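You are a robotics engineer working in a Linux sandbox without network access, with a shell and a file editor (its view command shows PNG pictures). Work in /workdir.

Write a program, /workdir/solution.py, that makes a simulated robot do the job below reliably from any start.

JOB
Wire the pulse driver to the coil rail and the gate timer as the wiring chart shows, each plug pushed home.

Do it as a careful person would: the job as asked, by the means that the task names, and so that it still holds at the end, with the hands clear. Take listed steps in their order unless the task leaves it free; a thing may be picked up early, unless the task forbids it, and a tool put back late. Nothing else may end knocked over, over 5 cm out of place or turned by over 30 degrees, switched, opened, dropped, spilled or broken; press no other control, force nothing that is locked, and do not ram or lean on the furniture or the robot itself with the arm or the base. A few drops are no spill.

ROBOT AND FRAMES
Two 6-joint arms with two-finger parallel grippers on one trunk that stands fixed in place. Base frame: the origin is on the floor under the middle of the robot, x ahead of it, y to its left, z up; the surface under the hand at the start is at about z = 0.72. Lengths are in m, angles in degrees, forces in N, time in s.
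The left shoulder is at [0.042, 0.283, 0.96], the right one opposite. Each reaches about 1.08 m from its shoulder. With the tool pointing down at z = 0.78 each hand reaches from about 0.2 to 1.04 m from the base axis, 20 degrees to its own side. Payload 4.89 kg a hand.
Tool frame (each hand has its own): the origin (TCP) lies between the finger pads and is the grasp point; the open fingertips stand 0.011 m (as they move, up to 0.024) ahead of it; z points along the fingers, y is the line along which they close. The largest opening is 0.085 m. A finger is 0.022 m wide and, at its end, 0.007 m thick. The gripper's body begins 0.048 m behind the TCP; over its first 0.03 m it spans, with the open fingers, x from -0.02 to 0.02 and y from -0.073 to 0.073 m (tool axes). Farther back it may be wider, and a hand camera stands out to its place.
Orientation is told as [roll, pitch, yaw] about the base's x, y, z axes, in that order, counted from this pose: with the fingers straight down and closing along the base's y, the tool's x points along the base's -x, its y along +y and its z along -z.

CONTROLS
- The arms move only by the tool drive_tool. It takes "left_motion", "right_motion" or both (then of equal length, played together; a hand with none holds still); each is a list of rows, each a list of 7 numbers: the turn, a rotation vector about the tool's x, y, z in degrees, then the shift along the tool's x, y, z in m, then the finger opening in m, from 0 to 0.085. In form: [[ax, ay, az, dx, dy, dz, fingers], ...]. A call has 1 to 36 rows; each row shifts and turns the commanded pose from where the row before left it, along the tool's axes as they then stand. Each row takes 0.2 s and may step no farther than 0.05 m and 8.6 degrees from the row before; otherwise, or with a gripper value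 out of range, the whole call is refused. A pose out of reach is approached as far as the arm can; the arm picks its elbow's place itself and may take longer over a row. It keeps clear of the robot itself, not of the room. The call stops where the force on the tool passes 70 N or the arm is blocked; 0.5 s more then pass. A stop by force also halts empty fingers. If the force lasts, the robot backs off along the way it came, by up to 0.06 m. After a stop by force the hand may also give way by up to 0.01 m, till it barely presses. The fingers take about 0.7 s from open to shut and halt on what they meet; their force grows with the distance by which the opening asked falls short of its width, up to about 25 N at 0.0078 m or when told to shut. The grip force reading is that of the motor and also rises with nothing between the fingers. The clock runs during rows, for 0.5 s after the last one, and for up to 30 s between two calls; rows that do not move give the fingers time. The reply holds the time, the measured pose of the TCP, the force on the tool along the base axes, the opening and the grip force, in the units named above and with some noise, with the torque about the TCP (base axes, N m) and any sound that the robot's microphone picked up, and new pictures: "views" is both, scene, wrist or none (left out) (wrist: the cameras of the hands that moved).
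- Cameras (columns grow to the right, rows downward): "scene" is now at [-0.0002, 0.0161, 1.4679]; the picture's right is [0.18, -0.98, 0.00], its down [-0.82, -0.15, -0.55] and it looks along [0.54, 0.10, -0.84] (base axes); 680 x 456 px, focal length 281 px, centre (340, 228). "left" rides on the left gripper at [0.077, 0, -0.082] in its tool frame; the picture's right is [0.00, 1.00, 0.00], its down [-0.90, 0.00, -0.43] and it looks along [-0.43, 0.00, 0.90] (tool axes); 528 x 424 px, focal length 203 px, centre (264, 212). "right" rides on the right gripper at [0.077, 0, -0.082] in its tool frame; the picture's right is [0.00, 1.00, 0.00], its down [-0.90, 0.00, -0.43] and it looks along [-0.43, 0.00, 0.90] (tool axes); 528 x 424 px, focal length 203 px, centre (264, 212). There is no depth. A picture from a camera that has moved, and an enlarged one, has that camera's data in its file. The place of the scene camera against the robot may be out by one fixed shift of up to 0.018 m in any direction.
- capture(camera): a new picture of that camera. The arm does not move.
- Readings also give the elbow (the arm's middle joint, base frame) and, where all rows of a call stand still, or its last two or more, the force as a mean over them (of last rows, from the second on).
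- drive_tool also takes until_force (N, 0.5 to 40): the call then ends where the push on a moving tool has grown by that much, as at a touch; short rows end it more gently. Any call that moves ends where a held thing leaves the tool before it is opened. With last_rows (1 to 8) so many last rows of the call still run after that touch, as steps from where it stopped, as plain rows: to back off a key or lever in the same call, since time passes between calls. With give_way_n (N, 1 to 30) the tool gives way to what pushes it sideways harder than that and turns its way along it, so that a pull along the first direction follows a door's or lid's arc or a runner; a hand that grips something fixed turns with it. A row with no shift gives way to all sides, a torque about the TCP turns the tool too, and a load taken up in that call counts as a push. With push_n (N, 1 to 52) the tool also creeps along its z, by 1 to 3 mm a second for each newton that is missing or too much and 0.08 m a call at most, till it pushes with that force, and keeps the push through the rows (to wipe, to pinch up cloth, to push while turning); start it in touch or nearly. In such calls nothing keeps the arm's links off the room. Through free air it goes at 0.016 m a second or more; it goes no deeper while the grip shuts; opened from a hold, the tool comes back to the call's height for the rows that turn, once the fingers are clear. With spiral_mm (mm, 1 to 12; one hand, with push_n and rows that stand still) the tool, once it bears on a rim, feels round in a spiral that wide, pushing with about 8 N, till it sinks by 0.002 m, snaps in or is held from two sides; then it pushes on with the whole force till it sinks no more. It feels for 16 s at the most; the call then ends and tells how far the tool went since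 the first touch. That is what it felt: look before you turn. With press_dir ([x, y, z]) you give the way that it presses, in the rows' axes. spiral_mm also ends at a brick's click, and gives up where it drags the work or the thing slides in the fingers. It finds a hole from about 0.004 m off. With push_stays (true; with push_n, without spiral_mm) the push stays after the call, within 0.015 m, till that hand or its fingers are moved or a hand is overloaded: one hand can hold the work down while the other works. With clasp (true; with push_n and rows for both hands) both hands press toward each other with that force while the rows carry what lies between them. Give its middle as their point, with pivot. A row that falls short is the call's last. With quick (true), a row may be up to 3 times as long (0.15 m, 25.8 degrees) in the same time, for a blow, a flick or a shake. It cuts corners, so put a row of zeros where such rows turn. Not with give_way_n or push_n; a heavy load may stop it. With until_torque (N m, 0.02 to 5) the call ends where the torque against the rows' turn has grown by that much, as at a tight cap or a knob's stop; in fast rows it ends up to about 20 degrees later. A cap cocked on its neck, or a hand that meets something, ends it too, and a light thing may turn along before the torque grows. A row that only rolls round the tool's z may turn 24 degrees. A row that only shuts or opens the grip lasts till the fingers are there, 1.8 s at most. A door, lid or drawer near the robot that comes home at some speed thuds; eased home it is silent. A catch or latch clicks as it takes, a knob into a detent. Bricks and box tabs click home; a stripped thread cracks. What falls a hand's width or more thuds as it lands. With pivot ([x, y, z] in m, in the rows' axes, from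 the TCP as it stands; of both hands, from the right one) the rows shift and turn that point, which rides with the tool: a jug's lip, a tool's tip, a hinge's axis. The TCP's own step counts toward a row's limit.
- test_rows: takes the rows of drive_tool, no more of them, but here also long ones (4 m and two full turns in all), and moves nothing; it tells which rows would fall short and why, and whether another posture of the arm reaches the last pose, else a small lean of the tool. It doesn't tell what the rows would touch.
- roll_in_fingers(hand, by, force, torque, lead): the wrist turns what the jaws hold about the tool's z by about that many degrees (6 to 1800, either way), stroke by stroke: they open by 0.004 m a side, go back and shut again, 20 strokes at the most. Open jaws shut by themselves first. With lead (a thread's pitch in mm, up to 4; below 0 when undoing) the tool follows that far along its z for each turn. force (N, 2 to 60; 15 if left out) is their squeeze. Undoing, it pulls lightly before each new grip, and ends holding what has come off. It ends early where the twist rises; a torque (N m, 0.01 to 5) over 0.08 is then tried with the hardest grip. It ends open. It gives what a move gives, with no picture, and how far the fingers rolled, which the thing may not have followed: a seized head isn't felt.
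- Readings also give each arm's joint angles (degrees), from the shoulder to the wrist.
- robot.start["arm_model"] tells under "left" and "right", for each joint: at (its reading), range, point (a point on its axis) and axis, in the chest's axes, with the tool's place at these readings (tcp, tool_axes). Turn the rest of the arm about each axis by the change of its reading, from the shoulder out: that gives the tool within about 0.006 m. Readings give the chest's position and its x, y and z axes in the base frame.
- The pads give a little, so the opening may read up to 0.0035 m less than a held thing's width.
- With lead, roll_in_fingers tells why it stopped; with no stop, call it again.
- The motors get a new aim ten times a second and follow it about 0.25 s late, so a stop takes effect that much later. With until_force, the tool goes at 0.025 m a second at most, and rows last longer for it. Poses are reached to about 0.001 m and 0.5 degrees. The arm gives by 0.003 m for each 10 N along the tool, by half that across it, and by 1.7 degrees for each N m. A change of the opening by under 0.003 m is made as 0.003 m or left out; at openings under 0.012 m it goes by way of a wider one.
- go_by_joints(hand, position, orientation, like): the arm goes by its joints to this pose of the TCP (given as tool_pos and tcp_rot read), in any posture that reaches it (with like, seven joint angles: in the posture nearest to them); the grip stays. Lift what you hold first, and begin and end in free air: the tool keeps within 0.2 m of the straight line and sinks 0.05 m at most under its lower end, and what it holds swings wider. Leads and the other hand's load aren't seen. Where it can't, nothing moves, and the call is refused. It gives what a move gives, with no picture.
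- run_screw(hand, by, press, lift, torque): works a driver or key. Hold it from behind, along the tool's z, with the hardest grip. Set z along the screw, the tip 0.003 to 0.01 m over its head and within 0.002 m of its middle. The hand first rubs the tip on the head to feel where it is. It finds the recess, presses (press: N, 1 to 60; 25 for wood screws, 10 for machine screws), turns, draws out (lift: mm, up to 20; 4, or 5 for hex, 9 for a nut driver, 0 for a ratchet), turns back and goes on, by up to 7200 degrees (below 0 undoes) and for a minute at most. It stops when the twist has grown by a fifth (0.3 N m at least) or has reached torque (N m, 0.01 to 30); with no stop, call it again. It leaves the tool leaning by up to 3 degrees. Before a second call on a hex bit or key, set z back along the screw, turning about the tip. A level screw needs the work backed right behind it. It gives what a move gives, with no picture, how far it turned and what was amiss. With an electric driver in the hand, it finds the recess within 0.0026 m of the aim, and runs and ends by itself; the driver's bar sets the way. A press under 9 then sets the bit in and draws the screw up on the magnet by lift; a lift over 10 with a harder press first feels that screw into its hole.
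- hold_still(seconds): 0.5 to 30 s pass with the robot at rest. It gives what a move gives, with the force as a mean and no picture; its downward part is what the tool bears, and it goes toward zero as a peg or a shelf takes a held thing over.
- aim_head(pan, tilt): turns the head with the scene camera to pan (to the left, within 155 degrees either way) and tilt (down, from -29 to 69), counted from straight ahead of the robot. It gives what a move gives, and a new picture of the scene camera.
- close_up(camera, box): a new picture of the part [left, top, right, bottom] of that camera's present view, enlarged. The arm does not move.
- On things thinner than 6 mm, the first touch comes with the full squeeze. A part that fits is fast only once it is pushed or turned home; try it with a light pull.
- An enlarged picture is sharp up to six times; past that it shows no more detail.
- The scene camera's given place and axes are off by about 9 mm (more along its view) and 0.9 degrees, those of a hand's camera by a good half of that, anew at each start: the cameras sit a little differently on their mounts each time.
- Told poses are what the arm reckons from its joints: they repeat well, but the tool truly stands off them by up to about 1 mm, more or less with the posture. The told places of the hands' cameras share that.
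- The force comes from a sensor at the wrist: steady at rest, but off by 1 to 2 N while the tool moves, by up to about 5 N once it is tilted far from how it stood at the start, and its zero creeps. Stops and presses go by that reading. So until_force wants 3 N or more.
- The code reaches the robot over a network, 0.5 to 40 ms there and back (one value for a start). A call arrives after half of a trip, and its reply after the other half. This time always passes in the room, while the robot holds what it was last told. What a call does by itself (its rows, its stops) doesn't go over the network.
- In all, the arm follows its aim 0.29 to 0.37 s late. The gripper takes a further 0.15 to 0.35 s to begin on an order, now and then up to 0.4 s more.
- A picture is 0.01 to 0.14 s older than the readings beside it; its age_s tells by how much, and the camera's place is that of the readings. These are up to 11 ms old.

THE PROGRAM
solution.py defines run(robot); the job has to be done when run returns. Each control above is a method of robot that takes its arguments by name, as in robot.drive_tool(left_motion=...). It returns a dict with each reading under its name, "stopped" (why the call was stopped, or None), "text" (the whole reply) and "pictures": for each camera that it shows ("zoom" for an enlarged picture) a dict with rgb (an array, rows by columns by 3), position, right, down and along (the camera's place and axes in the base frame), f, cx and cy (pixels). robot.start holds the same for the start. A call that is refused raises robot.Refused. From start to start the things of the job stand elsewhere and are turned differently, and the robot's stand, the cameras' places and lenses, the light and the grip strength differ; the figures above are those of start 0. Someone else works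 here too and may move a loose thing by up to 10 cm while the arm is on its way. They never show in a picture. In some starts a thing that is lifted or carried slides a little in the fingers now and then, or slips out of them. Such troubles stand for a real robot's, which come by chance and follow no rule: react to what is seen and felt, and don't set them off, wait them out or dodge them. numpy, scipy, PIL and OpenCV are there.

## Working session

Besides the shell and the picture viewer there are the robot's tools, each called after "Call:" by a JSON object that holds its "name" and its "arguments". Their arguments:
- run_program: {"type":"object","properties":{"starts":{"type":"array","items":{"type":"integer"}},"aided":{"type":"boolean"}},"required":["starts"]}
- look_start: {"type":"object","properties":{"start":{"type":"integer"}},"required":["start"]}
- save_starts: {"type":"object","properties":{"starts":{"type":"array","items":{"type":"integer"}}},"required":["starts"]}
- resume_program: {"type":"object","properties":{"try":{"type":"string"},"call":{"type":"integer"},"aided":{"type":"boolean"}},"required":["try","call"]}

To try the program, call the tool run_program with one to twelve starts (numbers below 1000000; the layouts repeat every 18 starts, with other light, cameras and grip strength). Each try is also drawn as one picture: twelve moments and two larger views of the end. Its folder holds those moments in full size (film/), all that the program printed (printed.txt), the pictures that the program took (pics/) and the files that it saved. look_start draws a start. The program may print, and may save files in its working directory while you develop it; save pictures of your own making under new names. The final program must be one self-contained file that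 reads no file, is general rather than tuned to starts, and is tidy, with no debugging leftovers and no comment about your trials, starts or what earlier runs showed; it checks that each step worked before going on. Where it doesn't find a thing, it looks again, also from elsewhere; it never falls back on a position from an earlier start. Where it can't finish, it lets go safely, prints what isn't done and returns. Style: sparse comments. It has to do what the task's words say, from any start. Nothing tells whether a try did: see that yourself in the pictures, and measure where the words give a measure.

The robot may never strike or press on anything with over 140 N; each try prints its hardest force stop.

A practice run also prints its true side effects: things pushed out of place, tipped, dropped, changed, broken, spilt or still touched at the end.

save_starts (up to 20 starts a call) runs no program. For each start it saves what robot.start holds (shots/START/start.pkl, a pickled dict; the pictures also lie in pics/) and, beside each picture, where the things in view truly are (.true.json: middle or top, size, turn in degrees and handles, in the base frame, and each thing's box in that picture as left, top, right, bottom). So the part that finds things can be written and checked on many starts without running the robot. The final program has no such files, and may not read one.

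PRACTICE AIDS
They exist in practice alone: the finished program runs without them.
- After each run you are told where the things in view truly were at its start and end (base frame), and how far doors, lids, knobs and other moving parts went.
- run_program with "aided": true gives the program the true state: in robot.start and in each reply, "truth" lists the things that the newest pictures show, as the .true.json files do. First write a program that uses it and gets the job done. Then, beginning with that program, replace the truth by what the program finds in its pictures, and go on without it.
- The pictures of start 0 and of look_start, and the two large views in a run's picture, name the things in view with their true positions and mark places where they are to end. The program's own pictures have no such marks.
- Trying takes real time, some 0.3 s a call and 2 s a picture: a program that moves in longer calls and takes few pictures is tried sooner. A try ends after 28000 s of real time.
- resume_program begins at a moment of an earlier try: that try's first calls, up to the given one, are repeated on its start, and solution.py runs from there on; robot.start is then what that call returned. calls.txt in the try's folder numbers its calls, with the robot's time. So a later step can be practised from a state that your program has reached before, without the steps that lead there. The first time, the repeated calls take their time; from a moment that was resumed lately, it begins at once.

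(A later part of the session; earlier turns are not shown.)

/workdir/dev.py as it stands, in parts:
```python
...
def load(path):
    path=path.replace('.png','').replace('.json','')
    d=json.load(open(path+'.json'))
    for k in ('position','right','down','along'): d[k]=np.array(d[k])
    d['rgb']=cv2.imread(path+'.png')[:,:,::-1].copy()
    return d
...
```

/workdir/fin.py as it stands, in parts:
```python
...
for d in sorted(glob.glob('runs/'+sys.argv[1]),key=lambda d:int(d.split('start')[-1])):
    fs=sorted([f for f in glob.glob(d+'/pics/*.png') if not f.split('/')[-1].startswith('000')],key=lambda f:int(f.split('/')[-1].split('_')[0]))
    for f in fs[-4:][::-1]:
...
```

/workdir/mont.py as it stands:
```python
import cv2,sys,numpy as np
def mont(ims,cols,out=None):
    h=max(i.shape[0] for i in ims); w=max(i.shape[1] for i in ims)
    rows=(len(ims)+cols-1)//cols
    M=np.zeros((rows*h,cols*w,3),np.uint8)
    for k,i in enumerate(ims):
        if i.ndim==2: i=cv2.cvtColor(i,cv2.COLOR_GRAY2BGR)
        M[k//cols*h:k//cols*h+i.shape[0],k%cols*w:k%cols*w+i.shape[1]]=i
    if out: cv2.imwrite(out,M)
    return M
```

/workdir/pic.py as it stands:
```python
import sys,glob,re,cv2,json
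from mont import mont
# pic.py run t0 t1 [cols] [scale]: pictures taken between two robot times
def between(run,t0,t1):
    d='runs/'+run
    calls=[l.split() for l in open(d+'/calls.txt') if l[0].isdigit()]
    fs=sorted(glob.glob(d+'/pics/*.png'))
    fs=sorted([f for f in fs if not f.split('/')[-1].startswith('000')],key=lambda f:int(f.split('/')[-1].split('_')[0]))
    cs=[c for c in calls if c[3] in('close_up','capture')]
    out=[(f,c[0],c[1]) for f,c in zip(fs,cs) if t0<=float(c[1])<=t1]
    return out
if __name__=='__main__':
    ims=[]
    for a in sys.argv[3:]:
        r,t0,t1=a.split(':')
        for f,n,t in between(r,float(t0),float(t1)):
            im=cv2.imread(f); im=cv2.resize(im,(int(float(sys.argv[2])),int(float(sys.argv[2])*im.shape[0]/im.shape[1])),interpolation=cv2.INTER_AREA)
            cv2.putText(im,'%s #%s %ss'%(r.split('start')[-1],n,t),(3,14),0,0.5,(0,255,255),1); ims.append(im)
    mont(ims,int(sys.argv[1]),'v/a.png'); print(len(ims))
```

View /workdir/v/a.png

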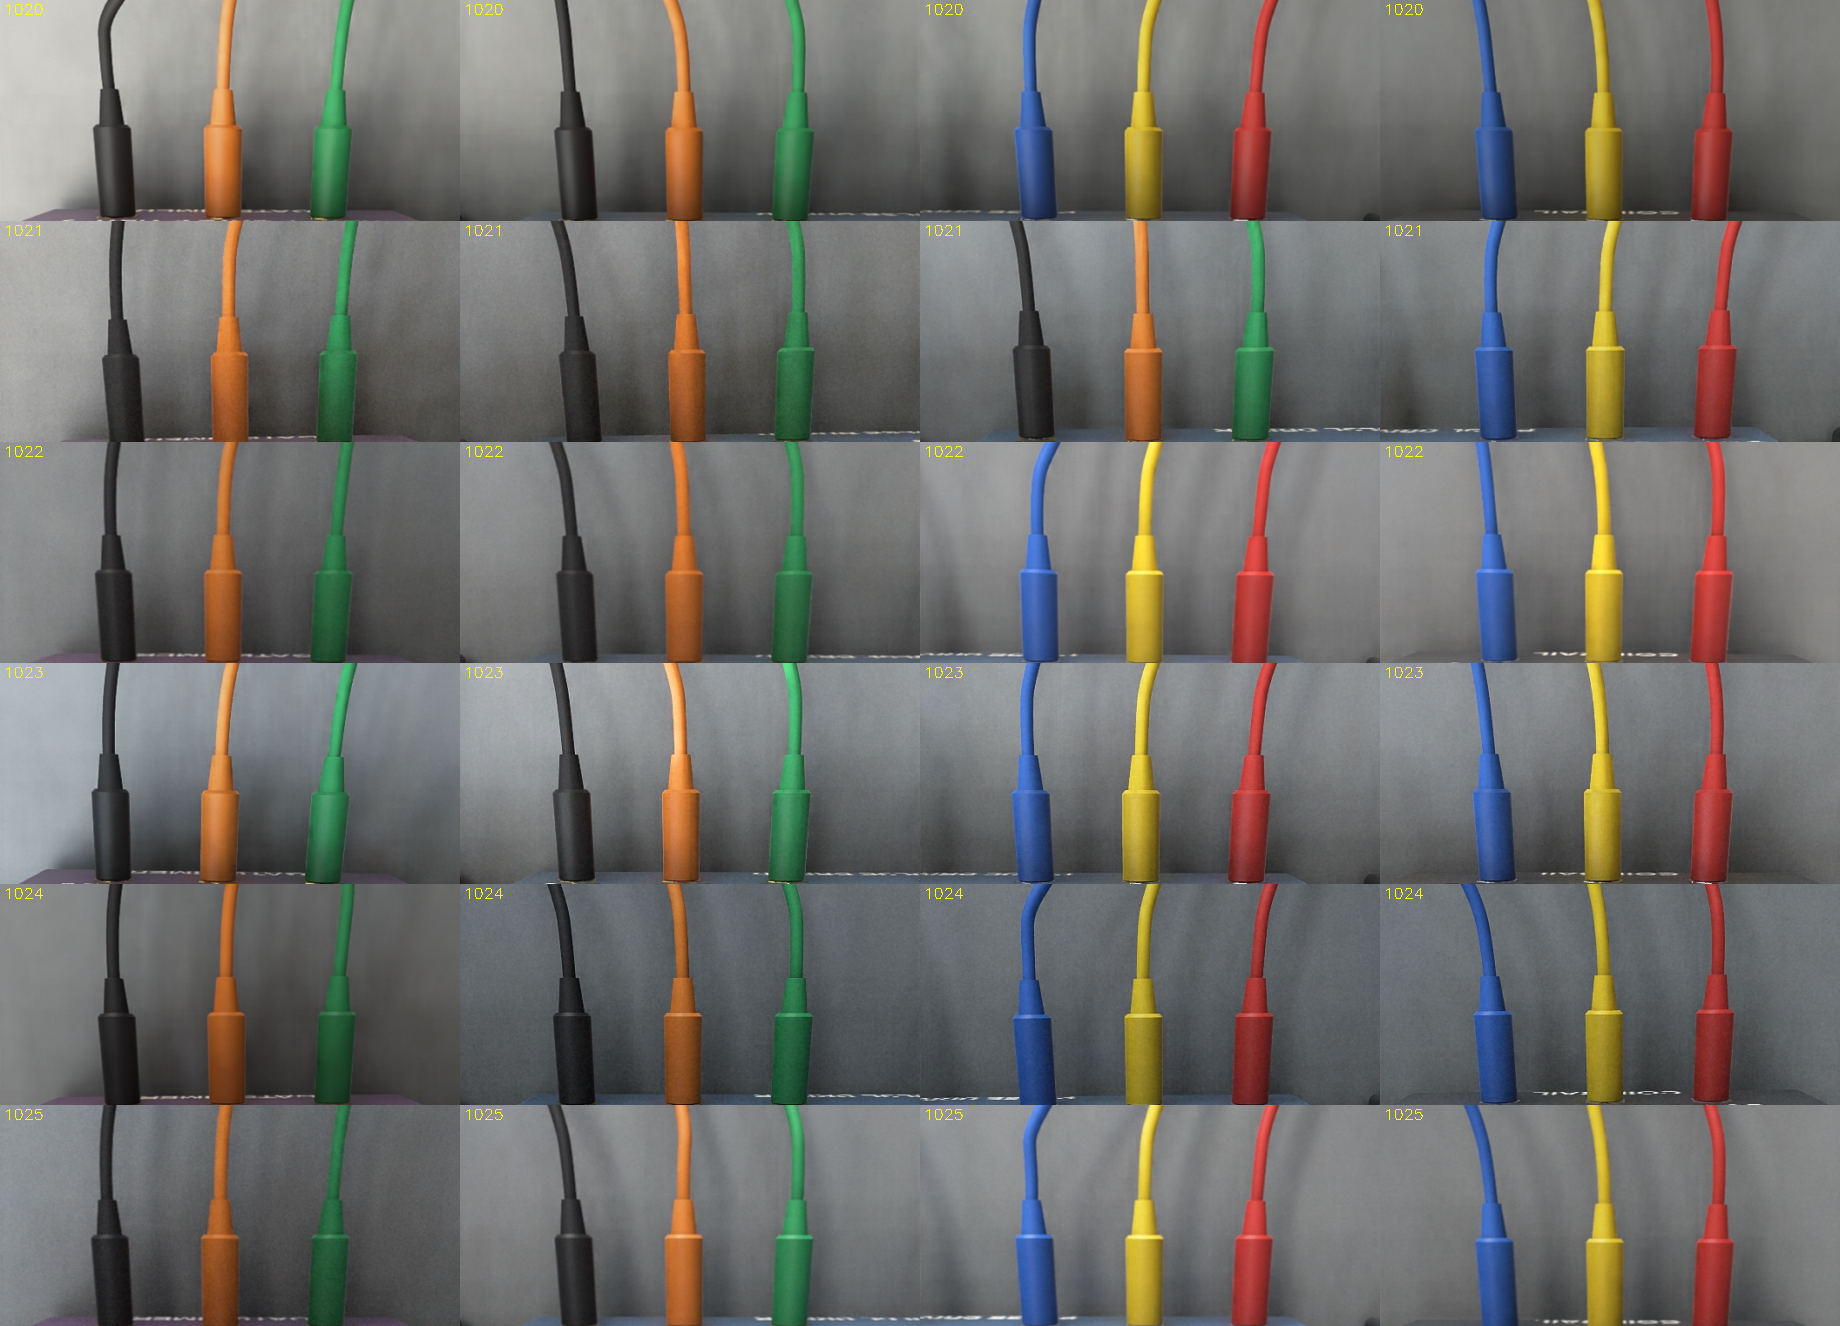

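View /workdir/v/b.png

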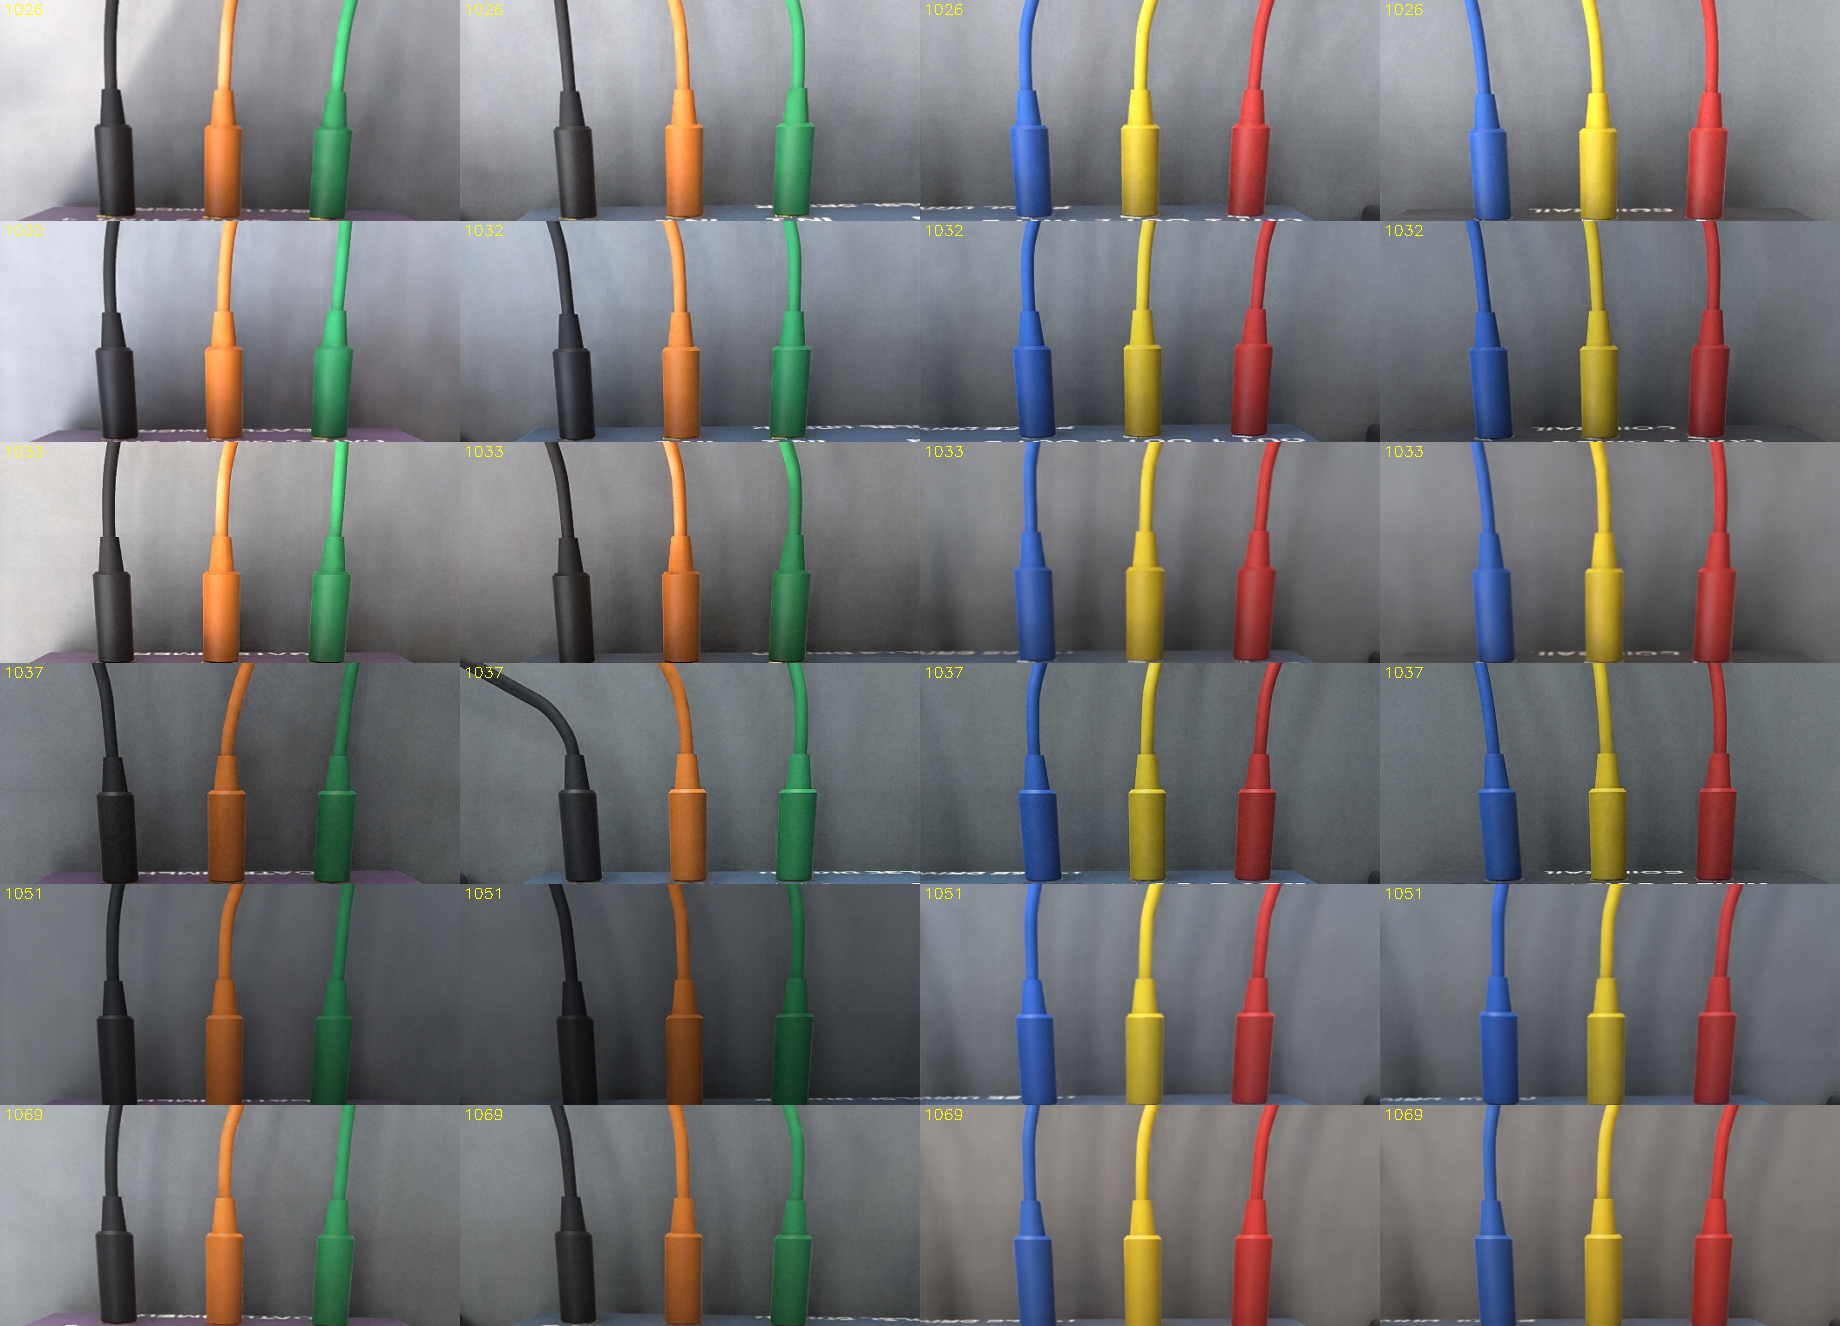

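View /workdir/runs/025_start1037/film.png

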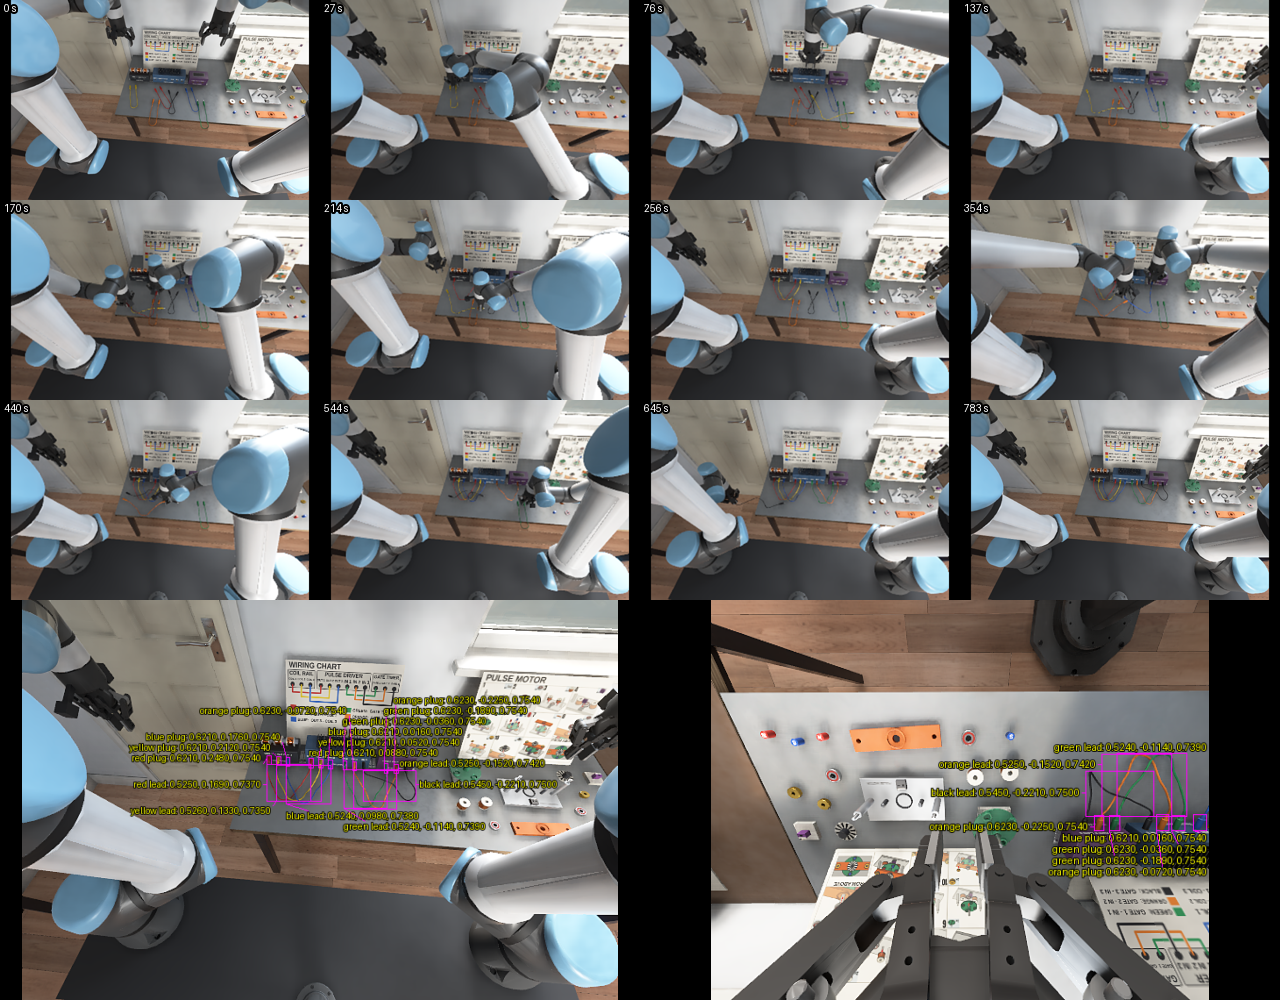

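```bash
cd /workdir; cat > /tmp/ev.py <<'EOF'
import sys,json,cv2,numpy as np
sys.path.insert(0,'/workdir')
from pic import between
from mont import mont
ims=[]
for run in sys.argv[1:]:
    L=between(run,20,3000)
    P=[np.array(json.load(open(f[:-4]+'.json'))['position']) for f,_,_ in L]
    for i in range(1,len(L)):
        if 0.845<P[i][2]<0.875 and 0.845<P[i-1][2]<0.875 and np.linalg.norm(P[i]-P[i-1])<0.04:
            print(run,L[i-1][1:],L[i][1:],P[i-1].round(4),P[i].round(4))
            k=max(j for j in range(i-1) if P[j][2]<0.84 and abs(P[j][1]-P[i][1])<0.5 and L[j][0].split('_')[-1]==L[i][0].split('_')[-1])
            for f,n,t in (L[k],L[i-1],L[i]):
                im=cv2.resize(cv2.imread(f),(440,353),interpolation=cv2.INTER_AREA)
                cv2.putText(im,'%s #%s %ss'%(run[-4:],n,t),(3,14),0,0.5,(0,255,255),1); ims.append(im)
mont(ims,3,'v/a.png')
EOF
python3 /tmp/ev.py 025_start1021 025_start1037 025_start1051
```

```text
025_start1021 ('165', '405.2') ('169', '411.3') [ 0.4696 -0.3275  0.8577] [ 0.4968 -0.3254  0.8564]
025_start1037 ('279', '704.7') ('283', '711.1') [ 0.5144 -0.1089  0.852 ] [ 0.5407 -0.1093  0.8485]
025_start1051 ('177', '493.9') ('181', '500.3') [0.3642 0.025  0.8523] [0.3942 0.0251 0.8489]
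```

View /workdir/v/a.png

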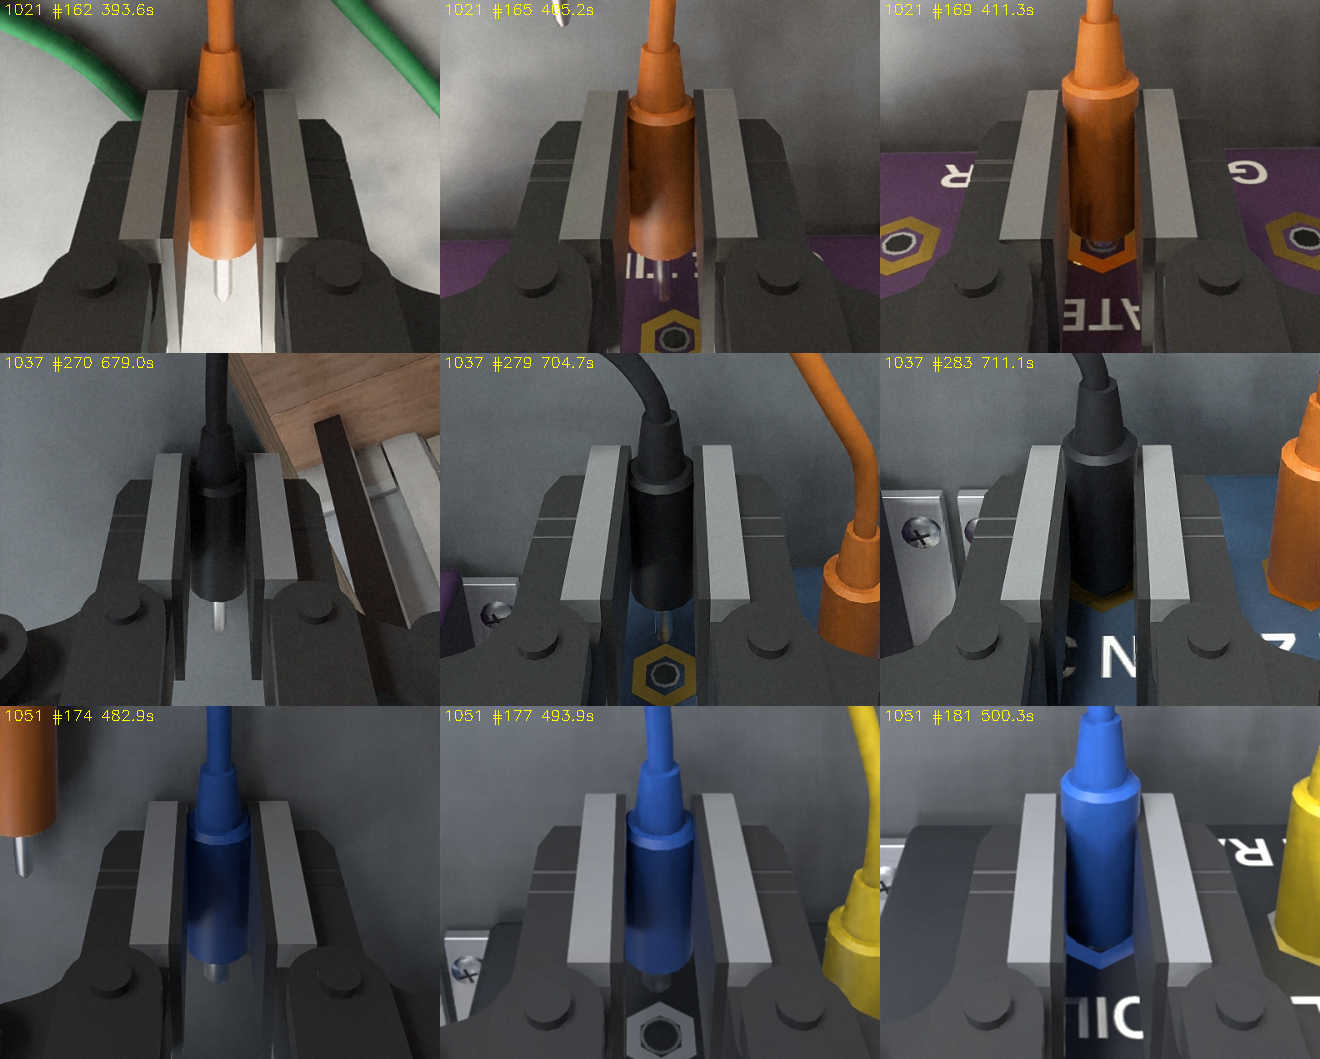

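Call:
{"name": "run_program", "arguments": {"starts": [31415,58213,104729,271828,333337,424243,512004,640321,707107,828427,918273,999983]}}

```text
start 31415: the program ran to its end; ended at 589 s after 250 calls; force stops 0; side effects: none; picture: runs/026_start31415/film.png
truly, at the start (base frame, m): red lead middle [0.425, -0.054, 0.724]; red plug middle [0.532, -0.041, 0.726], turned -90.0 degrees; red plug middle [0.525, -0.075, 0.726], turned -89.0 degrees; yellow lead middle [0.432, 0.136, 0.723]; yellow plug middle [0.538, 0.143, 0.726], turned -98.0 degrees; yellow plug middle [0.533, 0.102, 0.726], turned -98.0 degrees; blue lead middle [0.461, -0.199, 0.725]; blue plug middle [0.555, -0.239, 0.726], turned -125.0 degrees; blue plug middle [0.54, -0.277, 0.726], turned -126.0 degrees; green lead middle [0.408, -0.393, 0.723]; green plug middle [0.496, -0.329, 0.726], turned -65.0 degrees; green plug middle [0.514, -0.367, 0.726], turned -65.0 degrees; orange lead middle [0.389, -0.009, 0.724]; orange plug middle [0.486, 0.045, 0.726], turned -71.0 degrees; orange plug middle [0.493, 0.01, 0.726], turned -69.0 degrees; black lead middle [0.421, -0.127, 0.725]
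truly, at the end (base frame, m): red lead middle [0.531, 0.075, 0.747]; red plug middle [0.621, 0.148, 0.754], turned -90.0 degrees; red plug middle [0.621, -0.012, 0.754], turned 90.0 degrees; yellow lead middle [0.525, 0.038, 0.738]; yellow plug middle [0.621, 0.112, 0.754], turned -90.0 degrees; yellow plug middle [0.621, -0.048, 0.754], turned -90.0 degrees; blue lead middle [0.525, -0.002, 0.739]; blue plug middle [0.621, 0.076, 0.754], turned -90.0 degrees; blue plug middle [0.621, -0.084, 0.754], turned -90.0 degrees; green lead middle [0.524, -0.213, 0.737]; green plug middle [0.623, -0.136, 0.754], turned -90.0 degrees; green plug middle [0.623, -0.289, 0.754], turned -90.0 degrees; orange lead middle [0.525, -0.248, 0.739]; orange plug middle [0.623, -0.172, 0.754], turned -90.0 degrees; orange plug middle [0.623, -0.325, 0.754], turned -90.0 degrees; black lead middle [0.524, -0.286, 0.739]
All twelve plugs are home.

start 58213: the program ran to its end; ended at 608 s after 252 calls; force stops 0; side effects: none; picture: runs/026_start58213/film.png
truly, at the start (base frame, m): red lead middle [0.479, 0.008, 0.723]; red plug middle [0.583, 0.032, 0.726], turned -88.0 degrees; red plug middle [0.584, -0.01, 0.726], turned -88.0 degrees; yellow lead middle [0.477, 0.13, 0.723]; yellow plug middle [0.55, 0.201, 0.726], turned -64.0 degrees; yellow plug middle [0.581, 0.167, 0.726], turned -58.0 degrees; blue lead middle [0.469, -0.188, 0.723]; blue plug middle [0.575, -0.201, 0.726], turned -108.0 degrees; blue plug middle [0.562, -0.241, 0.726], turned -108.0 degrees; green lead middle [0.469, -0.306, 0.723]; green plug middle [0.577, -0.296, 0.726], turned -96.0 degrees; green plug middle [0.573, -0.338, 0.726], turned -96.0 degrees; orange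 lead middle [0.43, 0.096, 0.725]; orange plug middle [0.539, 0.108, 0.726], turned -92.0 degrees; orange plug middle [0.534, 0.072, 0.726], turned -92.0 degrees; black lead middle [0.429, -0.116, 0.723]
truly, at the end (base frame, m): red lead middle [0.526, 0.118, 0.738]; red plug middle [0.621, 0.198, 0.754], turned -90.0 degrees; red plug middle [0.621, 0.038, 0.754], turned -90.0 degrees; yellow lead middle [0.525, 0.083, 0.738]; yellow plug middle [0.621, 0.162, 0.754], turned -90.0 degrees; yellow plug middle [0.621, 0.002, 0.754], turned -90.0 degrees; blue lead middle [0.525, 0.048, 0.737]; blue plug middle [0.621, 0.126, 0.754], turned -90.0 degrees; blue plug middle [0.621, -0.034, 0.754], turned -90.0 degrees; green lead middle [0.524, -0.163, 0.738]; green plug middle [0.623, -0.086, 0.754], turned -90.0 degrees; green plug middle [0.623, -0.239, 0.754], turned -90.0 degrees; orange lead middle [0.524, -0.2, 0.738]; orange plug middle [0.623, -0.122, 0.754], turned -90.0 degrees; orange plug middle [0.623, -0.275, 0.754], turned -90.0 degrees; black lead middle [0.524, -0.235, 0.739]
All twelve plugs are home.

start 104729: the program ran to its end; ended at 621 s after 261 calls; force stops 0; side effects: none; picture: runs/026_start104729/film.png
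truly, at the start (base frame, m): red lead middle [0.425, -0.054, 0.724]; red plug middle [0.532, -0.041, 0.726], turned -90.0 degrees; red plug middle [0.526, -0.075, 0.726], turned -89.0 degrees; yellow lead middle [0.432, 0.137, 0.723]; yellow plug middle [0.538, 0.143, 0.726], turned -98.0 degrees; yellow plug middle [0.533, 0.102, 0.726], turned -98.0 degrees; blue lead middle [0.461, -0.199, 0.725]; blue plug middle [0.555, -0.239, 0.726], turned -125.0 degrees; blue plug middle [0.54, -0.277, 0.726], turned -126.0 degrees; green lead middle [0.408, -0.393, 0.723]; green plug middle [0.496, -0.329, 0.726], turned -65.0 degrees; green plug middle [0.514, -0.367, 0.726], turned -65.0 degrees; orange lead middle [0.389, -0.008, 0.724]; orange plug middle [0.486, 0.045, 0.726], turned -71.0 degrees; orange plug middle [0.493, 0.01, 0.726], turned -69.0 degrees; black lead middle [0.421, -0.127, 0.725]
truly, at the end (base frame, m): red lead middle [0.524, 0.071, 0.742]; red plug middle [0.621, -0.012, 0.754], turned 90.0 degrees; red plug middle [0.621, 0.148, 0.754], turned 91.0 degrees; yellow lead middle [0.525, 0.034, 0.737]; yellow plug middle [0.621, 0.112, 0.754], turned -90.0 degrees; yellow plug middle [0.621, -0.048, 0.753], turned -91.0 degrees; blue lead middle [0.524, -0.002, 0.739]; blue plug middle [0.621, 0.076, 0.754], turned -90.0 degrees; blue plug middle [0.621, -0.084, 0.754], turned -90.0 degrees; green lead middle [0.524, -0.213, 0.737]; green plug middle [0.623, -0.136, 0.754], turned -90.0 degrees; green plug middle [0.623, -0.289, 0.754], turned -90.0 degrees; orange lead middle [0.525, -0.249, 0.738]; orange plug middle [0.623, -0.172, 0.754], turned -90.0 degrees; orange plug middle [0.623, -0.325, 0.754], turned -90.0 degrees; black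 lead middle [0.524, -0.285, 0.738]
Setback: the red plug was not gripped.
Setback: the red lead needs another go.
Setback: the right hand did not arrive (None).
All twelve plugs are home.

start 271828: the program ran to its end; ended at 572 s after 245 calls; force stops 0; side effects: none; picture: runs/026_start271828/film.png
truly, at the start (base frame, m): red lead middle [0.428, -0.048, 0.723]; red plug middle [0.529, -0.016, 0.726], turned -83.0 degrees; red plug middle [0.534, -0.058, 0.726], turned -83.0 degrees; yellow lead middle [0.335, 0.113, 0.723]; yellow plug middle [0.402, 0.196, 0.726], turned -51.0 degrees; yellow plug middle [0.428, 0.164, 0.726], turned -51.0 degrees; blue lead middle [0.321, -0.197, 0.724]; blue plug middle [0.42, -0.156, 0.726], turned -79.0 degrees; blue plug middle [0.428, -0.199, 0.726], turned -79.0 degrees; green lead middle [0.411, -0.25, 0.723]; green plug middle [0.514, -0.285, 0.726], turned -120.0 degrees; green plug middle [0.494, -0.322, 0.726], turned -120.0 degrees; orange lead middle [0.358, 0.076, 0.726]; orange plug middle [0.471, 0.069, 0.726], turned -99.0 degrees; orange plug middle [0.45, 0.026, 0.726], turned -104.0 degrees; black lead middle [0.407, -0.107, 0.723]
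truly, at the end (base frame, m): red lead middle [0.475, 0.119, 0.737]; red plug middle [0.571, 0.198, 0.754], turned -89.0 degrees; red plug middle [0.571, 0.038, 0.754], turned -90.0 degrees; yellow lead middle [0.475, 0.083, 0.738]; yellow plug middle [0.571, 0.162, 0.754], turned -90.0 degrees; yellow plug middle [0.571, 0.002, 0.754], turned -90.0 degrees; blue lead middle [0.474, 0.047, 0.739]; blue plug middle [0.571, 0.126, 0.754], turned -90.0 degrees; blue plug middle [0.571, -0.034, 0.754], turned -90.0 degrees; green lead middle [0.473, -0.164, 0.739]; green plug middle [0.573, -0.086, 0.754], turned -90.0 degrees; green plug middle [0.573, -0.239, 0.754], turned -90.0 degrees; orange lead middle [0.475, -0.201, 0.736]; orange plug middle [0.573, -0.122, 0.754], turned -90.0 degrees; orange plug middle [0.573, -0.275, 0.754], turned -90.0 degrees; black lead middle [0.474, -0.236, 0.737]
All twelve plugs are home.

start 333337: the program ran to its end; ended at 644 s after 265 calls; force stops 0; side effects: none; picture: runs/026_start333337/film.png
truly, at the start (base frame, m): red lead middle [0.419, -0.043, 0.723]; red plug middle [0.524, -0.026, 0.726], turned -93.0 degrees; red plug middle [0.522, -0.068, 0.726], turned -93.0 degrees; yellow lead middle [0.35, 0.128, 0.724]; yellow plug middle [0.455, 0.147, 0.726], turned -90.0 degrees; yellow plug middle [0.454, 0.105, 0.726], turned -94.0 degrees; blue lead middle [0.434, -0.279, 0.723]; blue plug middle [0.535, -0.243, 0.726], turned -82.0 degrees; blue plug middle [0.541, -0.285, 0.726], turned -82.0 degrees; green lead middle [0.4, -0.38, 0.723]; green plug middle [0.504, -0.349, 0.726], turned -84.0 degrees; green plug middle [0.508, -0.39, 0.726], turned -84.0 degrees; orange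 lead middle [0.347, 0.067, 0.724]; orange plug middle [0.448, 0.029, 0.726], turned -119.0 degrees; orange plug middle [0.427, -0.006, 0.726], turned -123.0 degrees; black lead middle [0.43, -0.172, 0.723]
truly, at the end (base frame, m): red lead middle [0.475, 0.069, 0.737]; red plug middle [0.571, 0.148, 0.754], turned -90.0 degrees; red plug middle [0.571, -0.012, 0.754], turned -90.0 degrees; yellow lead middle [0.475, 0.033, 0.737]; yellow plug middle [0.571, 0.112, 0.754], turned -90.0 degrees; yellow plug middle [0.571, -0.048, 0.754], turned -90.0 degrees; blue lead middle [0.474, -0.002, 0.739]; blue plug middle [0.571, 0.076, 0.754], turned -90.0 degrees; blue plug middle [0.571, -0.084, 0.754], turned -90.0 degrees; green lead middle [0.474, -0.213, 0.737]; green plug middle [0.573, -0.136, 0.754], turned -90.0 degrees; green plug middle [0.573, -0.289, 0.754], turned -90.0 degrees; orange lead middle [0.476, -0.246, 0.735]; orange plug middle [0.573, -0.172, 0.754], turned -89.0 degrees; orange plug middle [0.573, -0.325, 0.754], turned -90.0 degrees; black lead middle [0.474, -0.285, 0.738]
All twelve plugs are home.

start 424243: the program ran to its end; ended at 801 s after 319 calls; force stops 0; side effects: none; picture: runs/026_start424243/film.png
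truly, at the start (base frame, m): red lead middle [0.479, 0.008, 0.723]; red plug middle [0.583, 0.032, 0.726], turned -88.0 degrees; red plug middle [0.584, -0.01, 0.726], turned -88.0 degrees; yellow lead middle [0.477, 0.13, 0.723]; yellow plug middle [0.55, 0.201, 0.726], turned -64.0 degrees; yellow plug middle [0.581, 0.167, 0.726], turned -58.0 degrees; blue lead middle [0.469, -0.188, 0.723]; blue plug middle [0.575, -0.201, 0.726], turned -108.0 degrees; blue plug middle [0.562, -0.241, 0.726], turned -108.0 degrees; green lead middle [0.469, -0.306, 0.723]; green plug middle [0.577, -0.296, 0.726], turned -96.0 degrees; green plug middle [0.573, -0.338, 0.726], turned -96.0 degrees; orange lead middle [0.43, 0.096, 0.725]; orange plug middle [0.539, 0.108, 0.726], turned -92.0 degrees; orange plug middle [0.534, 0.072, 0.726], turned -92.0 degrees; black lead middle [0.429, -0.116, 0.723]
truly, at the end (base frame, m): red lead middle [0.526, 0.116, 0.738]; red plug middle [0.621, 0.198, 0.754], turned -90.0 degrees; red plug middle [0.621, 0.038, 0.754], turned -90.0 degrees; yellow lead middle [0.525, 0.083, 0.737]; yellow plug middle [0.621, 0.162, 0.754], turned -90.0 degrees; yellow plug middle [0.621, 0.002, 0.754], turned -90.0 degrees; blue lead middle [0.525, 0.048, 0.737]; blue plug middle [0.621, 0.126, 0.754], turned -89.0 degrees; blue plug middle [0.621, -0.034, 0.754], turned -90.0 degrees; green lead middle [0.525, -0.163, 0.736]; green plug middle [0.623, -0.086, 0.754], turned -90.0 degrees; green plug middle [0.623, -0.239, 0.754], turned -90.0 degrees; orange lead middle [0.524, -0.2, 0.737]; orange plug middle [0.623, -0.122, 0.754], turned -90.0 degrees; orange plug middle [0.623, -0.275, 0.754], turned -90.0 degrees; black lead middle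 [0.524, -0.236, 0.74]
All twelve plugs are home.

start 512004: the program ran to its end; ended at 648 s after 275 calls; force stops 0; side effects: none; picture: runs/026_start512004/film.png
truly, at the start (base frame, m): red lead middle [0.39, -0.068, 0.723]; red plug middle [0.495, -0.054, 0.726], turned -94.0 degrees; red plug middle [0.492, -0.096, 0.726], turned -94.0 degrees; yellow lead middle [0.32, 0.128, 0.723]; yellow plug middle [0.426, 0.139, 0.726], turned -96.0 degrees; yellow plug middle [0.421, 0.097, 0.726], turned -96.0 degrees; blue lead middle [0.429, -0.246, 0.725]; blue plug middle [0.533, -0.244, 0.726], turned -99.0 degrees; blue plug middle [0.532, -0.285, 0.726], turned -102.0 degrees; green lead middle [0.39, -0.408, 0.723]; green plug middle [0.476, -0.341, 0.726], turned -63.0 degrees; green plug middle [0.495, -0.379, 0.726], turned -63.0 degrees; orange lead middle [0.399, 0.061, 0.723]; orange plug middle [0.503, 0.095, 0.726], turned -85.0 degrees; orange plug middle [0.507, 0.054, 0.726], turned -85.0 degrees; black lead middle [0.363, -0.197, 0.725]
truly, at the end (base frame, m): red lead middle [0.475, 0.068, 0.737]; red plug middle [0.571, 0.148, 0.754], turned -90.0 degrees; red plug middle [0.571, -0.012, 0.753], turned -91.0 degrees; yellow lead middle [0.475, 0.033, 0.737]; yellow plug middle [0.571, 0.112, 0.754], turned -90.0 degrees; yellow plug middle [0.571, -0.048, 0.754], turned -90.0 degrees; blue lead middle [0.475, -0.004, 0.737]; blue plug middle [0.571, 0.076, 0.754], turned -90.0 degrees; blue plug middle [0.571, -0.084, 0.754], turned -91.0 degrees; green lead middle [0.474, -0.213, 0.739]; green plug middle [0.573, -0.136, 0.754], turned -90.0 degrees; green plug middle [0.573, -0.289, 0.754], turned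 -90.0 degrees; orange lead middle [0.474, -0.251, 0.738]; orange plug middle [0.573, -0.172, 0.754], turned -90.0 degrees; orange plug middle [0.573, -0.325, 0.754], turned -90.0 degrees; black lead middle [0.474, -0.285, 0.739]
All twelve plugs are home.

start 640321: the program ran to its end; ended at 761 s after 303 calls; force stops 0; side effects: none; picture: runs/026_start640321/film.png
truly, at the start (base frame, m): red lead middle [0.284, -0.085, 0.723]; red plug middle [0.391, -0.083, 0.726], turned -101.0 degrees; red plug middle [0.383, -0.125, 0.726], turned -101.0 degrees; yellow lead middle [0.296, 0.049, 0.723]; yellow plug middle [0.366, 0.129, 0.726], turned -53.0 degrees; yellow plug middle [0.391, 0.096, 0.726], turned -52.0 degrees; blue lead middle [0.299, -0.36, 0.724]; blue plug middle [0.371, -0.283, 0.726], turned -51.0 degrees; blue plug middle [0.395, -0.315, 0.726], turned -54.0 degrees; green lead middle [0.261, -0.34, 0.724]; green plug middle [0.362, -0.377, 0.726], turned -123.0 degrees; green plug middle [0.341, -0.416, 0.726], turned -120.0 degrees; orange lead middle [0.247, -0.021, 0.725]; orange plug middle [0.35, 0.007, 0.726], turned -83.0 degrees; orange plug middle [0.355, -0.032, 0.726], turned -88.0 degrees; black lead middle [0.304, -0.188, 0.723]
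truly, at the end (base frame, m): red lead middle [0.375, 0.02, 0.737]; red plug middle [0.471, 0.098, 0.754], turned -90.0 degrees; red plug middle [0.471, -0.062, 0.754], turned -90.0 degrees; yellow lead middle [0.375, -0.017, 0.737]; yellow plug middle [0.471, 0.062, 0.754], turned -90.0 degrees; yellow plug middle [0.471, -0.098, 0.754], turned -90.0 degrees; blue lead middle [0.374, -0.052, 0.74]; blue plug middle [0.471, -0.134, 0.754], turned 90.0 degrees; blue plug middle [0.471, 0.026, 0.754], turned 90.0 degrees; green lead middle [0.375, -0.263, 0.736]; green plug middle [0.473, -0.186, 0.754], turned -90.0 degrees; green plug middle [0.473, -0.339, 0.754], turned -90.0 degrees; orange lead middle [0.375, -0.3, 0.738]; orange plug middle [0.473, -0.222, 0.754], turned -90.0 degrees; orange plug middle [0.473, -0.375, 0.754], turned -90.0 degrees; black lead middle [0.374, -0.335, 0.737]
All twelve plugs are home.

start 707107: the program ran to its end; ended at 658 s after 269 calls; force stops 0; side effects: none; picture: runs/026_start707107/film.png
truly, at the start (base frame, m): red lead middle [0.419, -0.043, 0.723]; red plug middle [0.524, -0.026, 0.726], turned -93.0 degrees; red plug middle [0.522, -0.068, 0.726], turned -93.0 degrees; yellow lead middle [0.35, 0.128, 0.724]; yellow plug middle [0.455, 0.147, 0.726], turned -90.0 degrees; yellow plug middle [0.454, 0.105, 0.726], turned -94.0 degrees; blue lead middle [0.434, -0.279, 0.723]; blue plug middle [0.535, -0.243, 0.726], turned -82.0 degrees; blue plug middle [0.541, -0.285, 0.726], turned -82.0 degrees; green lead middle [0.4, -0.38, 0.723]; green plug middle [0.504, -0.349, 0.726], turned -84.0 degrees; green plug middle [0.508, -0.39, 0.726], turned -84.0 degrees; orange lead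 middle [0.347, 0.067, 0.724]; orange plug middle [0.448, 0.029, 0.726], turned -119.0 degrees; orange plug middle [0.427, -0.006, 0.726], turned -123.0 degrees; black lead middle [0.43, -0.172, 0.723]
truly, at the end (base frame, m): red lead middle [0.475, 0.068, 0.736]; red plug middle [0.571, 0.148, 0.754], turned -90.0 degrees; red plug middle [0.571, -0.012, 0.753], turned -91.0 degrees; yellow lead middle [0.475, 0.033, 0.737]; yellow plug middle [0.571, 0.112, 0.754], turned -90.0 degrees; yellow plug middle [0.571, -0.048, 0.754], turned -90.0 degrees; blue lead middle [0.474, -0.002, 0.739]; blue plug middle [0.571, 0.076, 0.754], turned -90.0 degrees; blue plug middle [0.571, -0.084, 0.754], turned -90.0 degrees; green lead middle [0.474, -0.213, 0.736]; green plug middle [0.573, -0.136, 0.754], turned -90.0 degrees; green plug middle [0.573, -0.289, 0.754], turned -91.0 degrees; orange lead middle [0.476, -0.247, 0.735]; orange plug middle [0.573, -0.172, 0.754], turned -90.0 degrees; orange plug middle [0.573, -0.325, 0.754], turned -90.0 degrees; black lead middle [0.474, -0.286, 0.738]
All twelve plugs are home.

start 828427: the program ran to its end; ended at 598 s after 254 calls; force stops 0; side effects: none; picture: runs/026_start828427/film.png
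truly, at the start (base frame, m): red lead middle [0.419, -0.043, 0.723]; red plug middle [0.524, -0.026, 0.726], turned -93.0 degrees; red plug middle [0.522, -0.068, 0.726], turned -93.0 degrees; yellow lead middle [0.35, 0.128, 0.724]; yellow plug middle [0.455, 0.147, 0.726], turned -90.0 degrees; yellow plug middle [0.454, 0.105, 0.726], turned -94.0 degrees; blue lead middle [0.434, -0.279, 0.723]; blue plug middle [0.535, -0.243, 0.726], turned -82.0 degrees; blue plug middle [0.541, -0.285, 0.726], turned -82.0 degrees; green lead middle [0.4, -0.38, 0.723]; green plug middle [0.504, -0.349, 0.726], turned -84.0 degrees; green plug middle [0.508, -0.39, 0.726], turned -84.0 degrees; orange lead middle [0.347, 0.067, 0.724]; orange plug middle [0.448, 0.029, 0.726], turned -119.0 degrees; orange plug middle [0.427, -0.006, 0.726], turned -123.0 degrees; black lead middle [0.43, -0.172, 0.723]
truly, at the end (base frame, m): red lead middle [0.475, 0.069, 0.737]; red plug middle [0.571, 0.148, 0.754], turned -90.0 degrees; red plug middle [0.571, -0.012, 0.754], turned -90.0 degrees; yellow lead middle [0.475, 0.033, 0.737]; yellow plug middle [0.571, 0.112, 0.754], turned -90.0 degrees; yellow plug middle [0.571, -0.048, 0.754], turned -90.0 degrees; blue lead middle [0.474, -0.002, 0.739]; blue plug middle [0.571, 0.076, 0.754], turned -90.0 degrees; blue plug middle [0.571, -0.084, 0.754], turned -90.0 degrees; green lead middle [0.474, -0.213, 0.737]; green plug middle [0.573, -0.136, 0.754], turned -90.0 degrees; green plug middle [0.573, -0.289, 0.754], turned -90.0 degrees; orange lead middle [0.476, -0.246, 0.734]; orange plug middle [0.573, -0.172, 0.754], turned -90.0 degrees; orange plug middle [0.573, -0.325, 0.754], turned -90.0 degrees; black lead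 middle [0.474, -0.286, 0.736]
All twelve plugs are home.

start 918273: the program ran to its end; ended at 727 s after 300 calls; force stops 0; side effects: none; picture: runs/026_start918273/film.png
truly, at the start (base frame, m): red lead middle [0.464, -0.037, 0.723]; red plug middle [0.567, -0.009, 0.726], turned -86.0 degrees; red plug middle [0.57, -0.051, 0.726], turned -86.0 degrees; yellow lead middle [0.442, 0.193, 0.723]; yellow plug middle [0.548, 0.199, 0.726], turned -98.0 degrees; yellow plug middle [0.542, 0.158, 0.726], turned -98.0 degrees; blue lead middle [0.399, -0.137, 0.723]; blue plug middle [0.503, -0.16, 0.726], turned -114.0 degrees; blue plug middle [0.486, -0.198, 0.726], turned -114.0 degrees; green lead middle [0.399, -0.297, 0.723]; green plug middle [0.508, -0.303, 0.726], turned -104.0 degrees; green plug middle [0.497, -0.343, 0.726], turned -104.0 degrees; orange lead middle [0.435, 0.04, 0.723]; orange plug middle [0.516, 0.113, 0.726], turned -60.0 degrees; orange plug middle [0.537, 0.077, 0.726], turned -60.0 degrees; black lead middle [0.476, -0.182, 0.726]
truly, at the end (base frame, m): red lead middle [0.526, 0.119, 0.736]; red plug middle [0.621, 0.198, 0.754], turned -90.0 degrees; red plug middle [0.621, 0.038, 0.754], turned -90.0 degrees; yellow lead middle [0.525, 0.083, 0.737]; yellow plug middle [0.621, 0.162, 0.754], turned -90.0 degrees; yellow plug middle [0.621, 0.002, 0.754], turned -90.0 degrees; blue lead middle [0.524, 0.048, 0.739]; blue plug middle [0.621, 0.126, 0.754], turned -90.0 degrees; blue plug middle [0.621, -0.034, 0.753], turned -90.0 degrees; green lead middle [0.524, -0.163, 0.739]; green plug middle [0.623, -0.086, 0.754], turned -90.0 degrees; green plug middle [0.623, -0.239, 0.754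], turned -90.0 degrees; orange lead middle [0.525, -0.199, 0.735]; orange plug middle [0.623, -0.122, 0.754], turned -90.0 degrees; orange plug middle [0.623, -0.275, 0.754], turned -90.0 degrees; black lead middle [0.524, -0.236, 0.738]
Setback: something is in the way of the red plug.
Setback: something is in the way of the red plug.
All twelve plugs are home.

start 999983: the program ran to its end; ended at 630 s after 257 calls; force stops 0; side effects: none; picture: runs/026_start999983/film.png
truly, at the start (base frame, m): red lead middle [0.478, 0.01, 0.723]; red plug middle [0.557, 0.081, 0.726], turned -59.0 degrees; red plug middle [0.578, 0.045, 0.726], turned -60.0 degrees; yellow lead middle [0.47, 0.229, 0.723]; yellow plug middle [0.567, 0.274, 0.726], turned -77.0 degrees; yellow plug middle [0.577, 0.233, 0.726], turned -77.0 degrees; blue lead middle [0.481, -0.188, 0.723]; blue plug middle [0.579, -0.144, 0.726], turned -77.0 degrees; blue plug middle [0.588, -0.185, 0.726], turned -77.0 degrees; green lead middle [0.368, -0.249, 0.723]; green plug middle [0.473, -0.221, 0.726], turned -86.0 degrees; green plug middle [0.475, -0.263, 0.726], turned -86.0 degrees; orange lead middle [0.357, 0.073, 0.722]; orange plug middle [0.464, 0.088, 0.726], turned -93.0 degrees; orange plug middle [0.462, 0.046, 0.726], turned -93.0 degrees; black lead middle [0.447, -0.045, 0.727]
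truly, at the end (base frame, m): red lead middle [0.525, 0.169, 0.738]; red plug middle [0.621, 0.248, 0.754], turned -90.0 degrees; red plug middle [0.621, 0.088, 0.754], turned -90.0 degrees; yellow lead middle [0.526, 0.133, 0.736]; yellow plug middle [0.621, 0.212, 0.754], turned -90.0 degrees; yellow plug middle [0.621, 0.052, 0.754], turned -90.0 degrees; blue lead middle [0.524, 0.097, 0.739]; blue plug middle [0.621, 0.176, 0.754], turned -90.0 degrees; blue plug middle [0.621, 0.016, 0.754], turned -90.0 degrees; green lead middle [0.524, -0.113, 0.738]; green plug middle [0.623, -0.036, 0.754], turned -90.0 degrees; green plug middle [0.623, -0.189, 0.754], turned -90.0 degrees; orange lead middle [0.525, -0.15, 0.737]; orange plug middle [0.623, -0.072, 0.754], turned -90.0 degrees; orange plug middle [0.623, -0.225, 0.754], turned -90.0 degrees; black lead middle [0.524, -0.186, 0.739]
All twelve plugs are home.
```

```bash
cd /workdir; python3 - <<'EOF'
import glob,cv2
from mont import mont
ims=[]
for d in sorted(glob.glob('runs/026_*'),key=lambda d:int(d.split('start')[-1])):
    fs=sorted([f for f in glob.glob(d+'/pics/*.png') if not f.split('/')[-1].startswith('000')],key=lambda f:int(f.split('/')[-1].split('_')[0]))
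    for f in fs[-2:][::-1]:
        im=cv2.imread(f); h,w=im.shape[:2]
        im=cv2.resize(im[int(.38*h):int(.92*h),int(.1*w):int(.9*w)],(350,int(350*.54*h/(.8*w))),interpolation=cv2.INTER_AREA)
        cv2.putText(im,d.split('start')[-1],(3,14),0,0.5,(0,255,255),1); ims.append(im)
mont(ims,4,'v/a.png')
EOF
cmp solution.py final_v8.py && cmp solution.py runs/026_start31415/solution.py && echo same; echo "tries with setbacks: $(grep -l Setback runs/02[456]_*/printed.txt | wc -l)"; cat runs/02[456]_*/printed.txt | grep -v 'another go\|is not plugged' | sed -E 's/(red|blue|green|black|orange|yellow) //; s/(GATE|IN|COIL|OUT) [0-9]/socket/' | sort | uniq -c
```

```text
same
tries with setbacks: 10
     36 All twelve plugs are home.
      9 Setback: something is in the way of the plug.
      1 Setback: the lead cannot be reached.
      3 Setback: the plug did not go into socket.
      8 Setback: the plug was not gripped.
      1 Setback: the right hand did not arrive (None).
```

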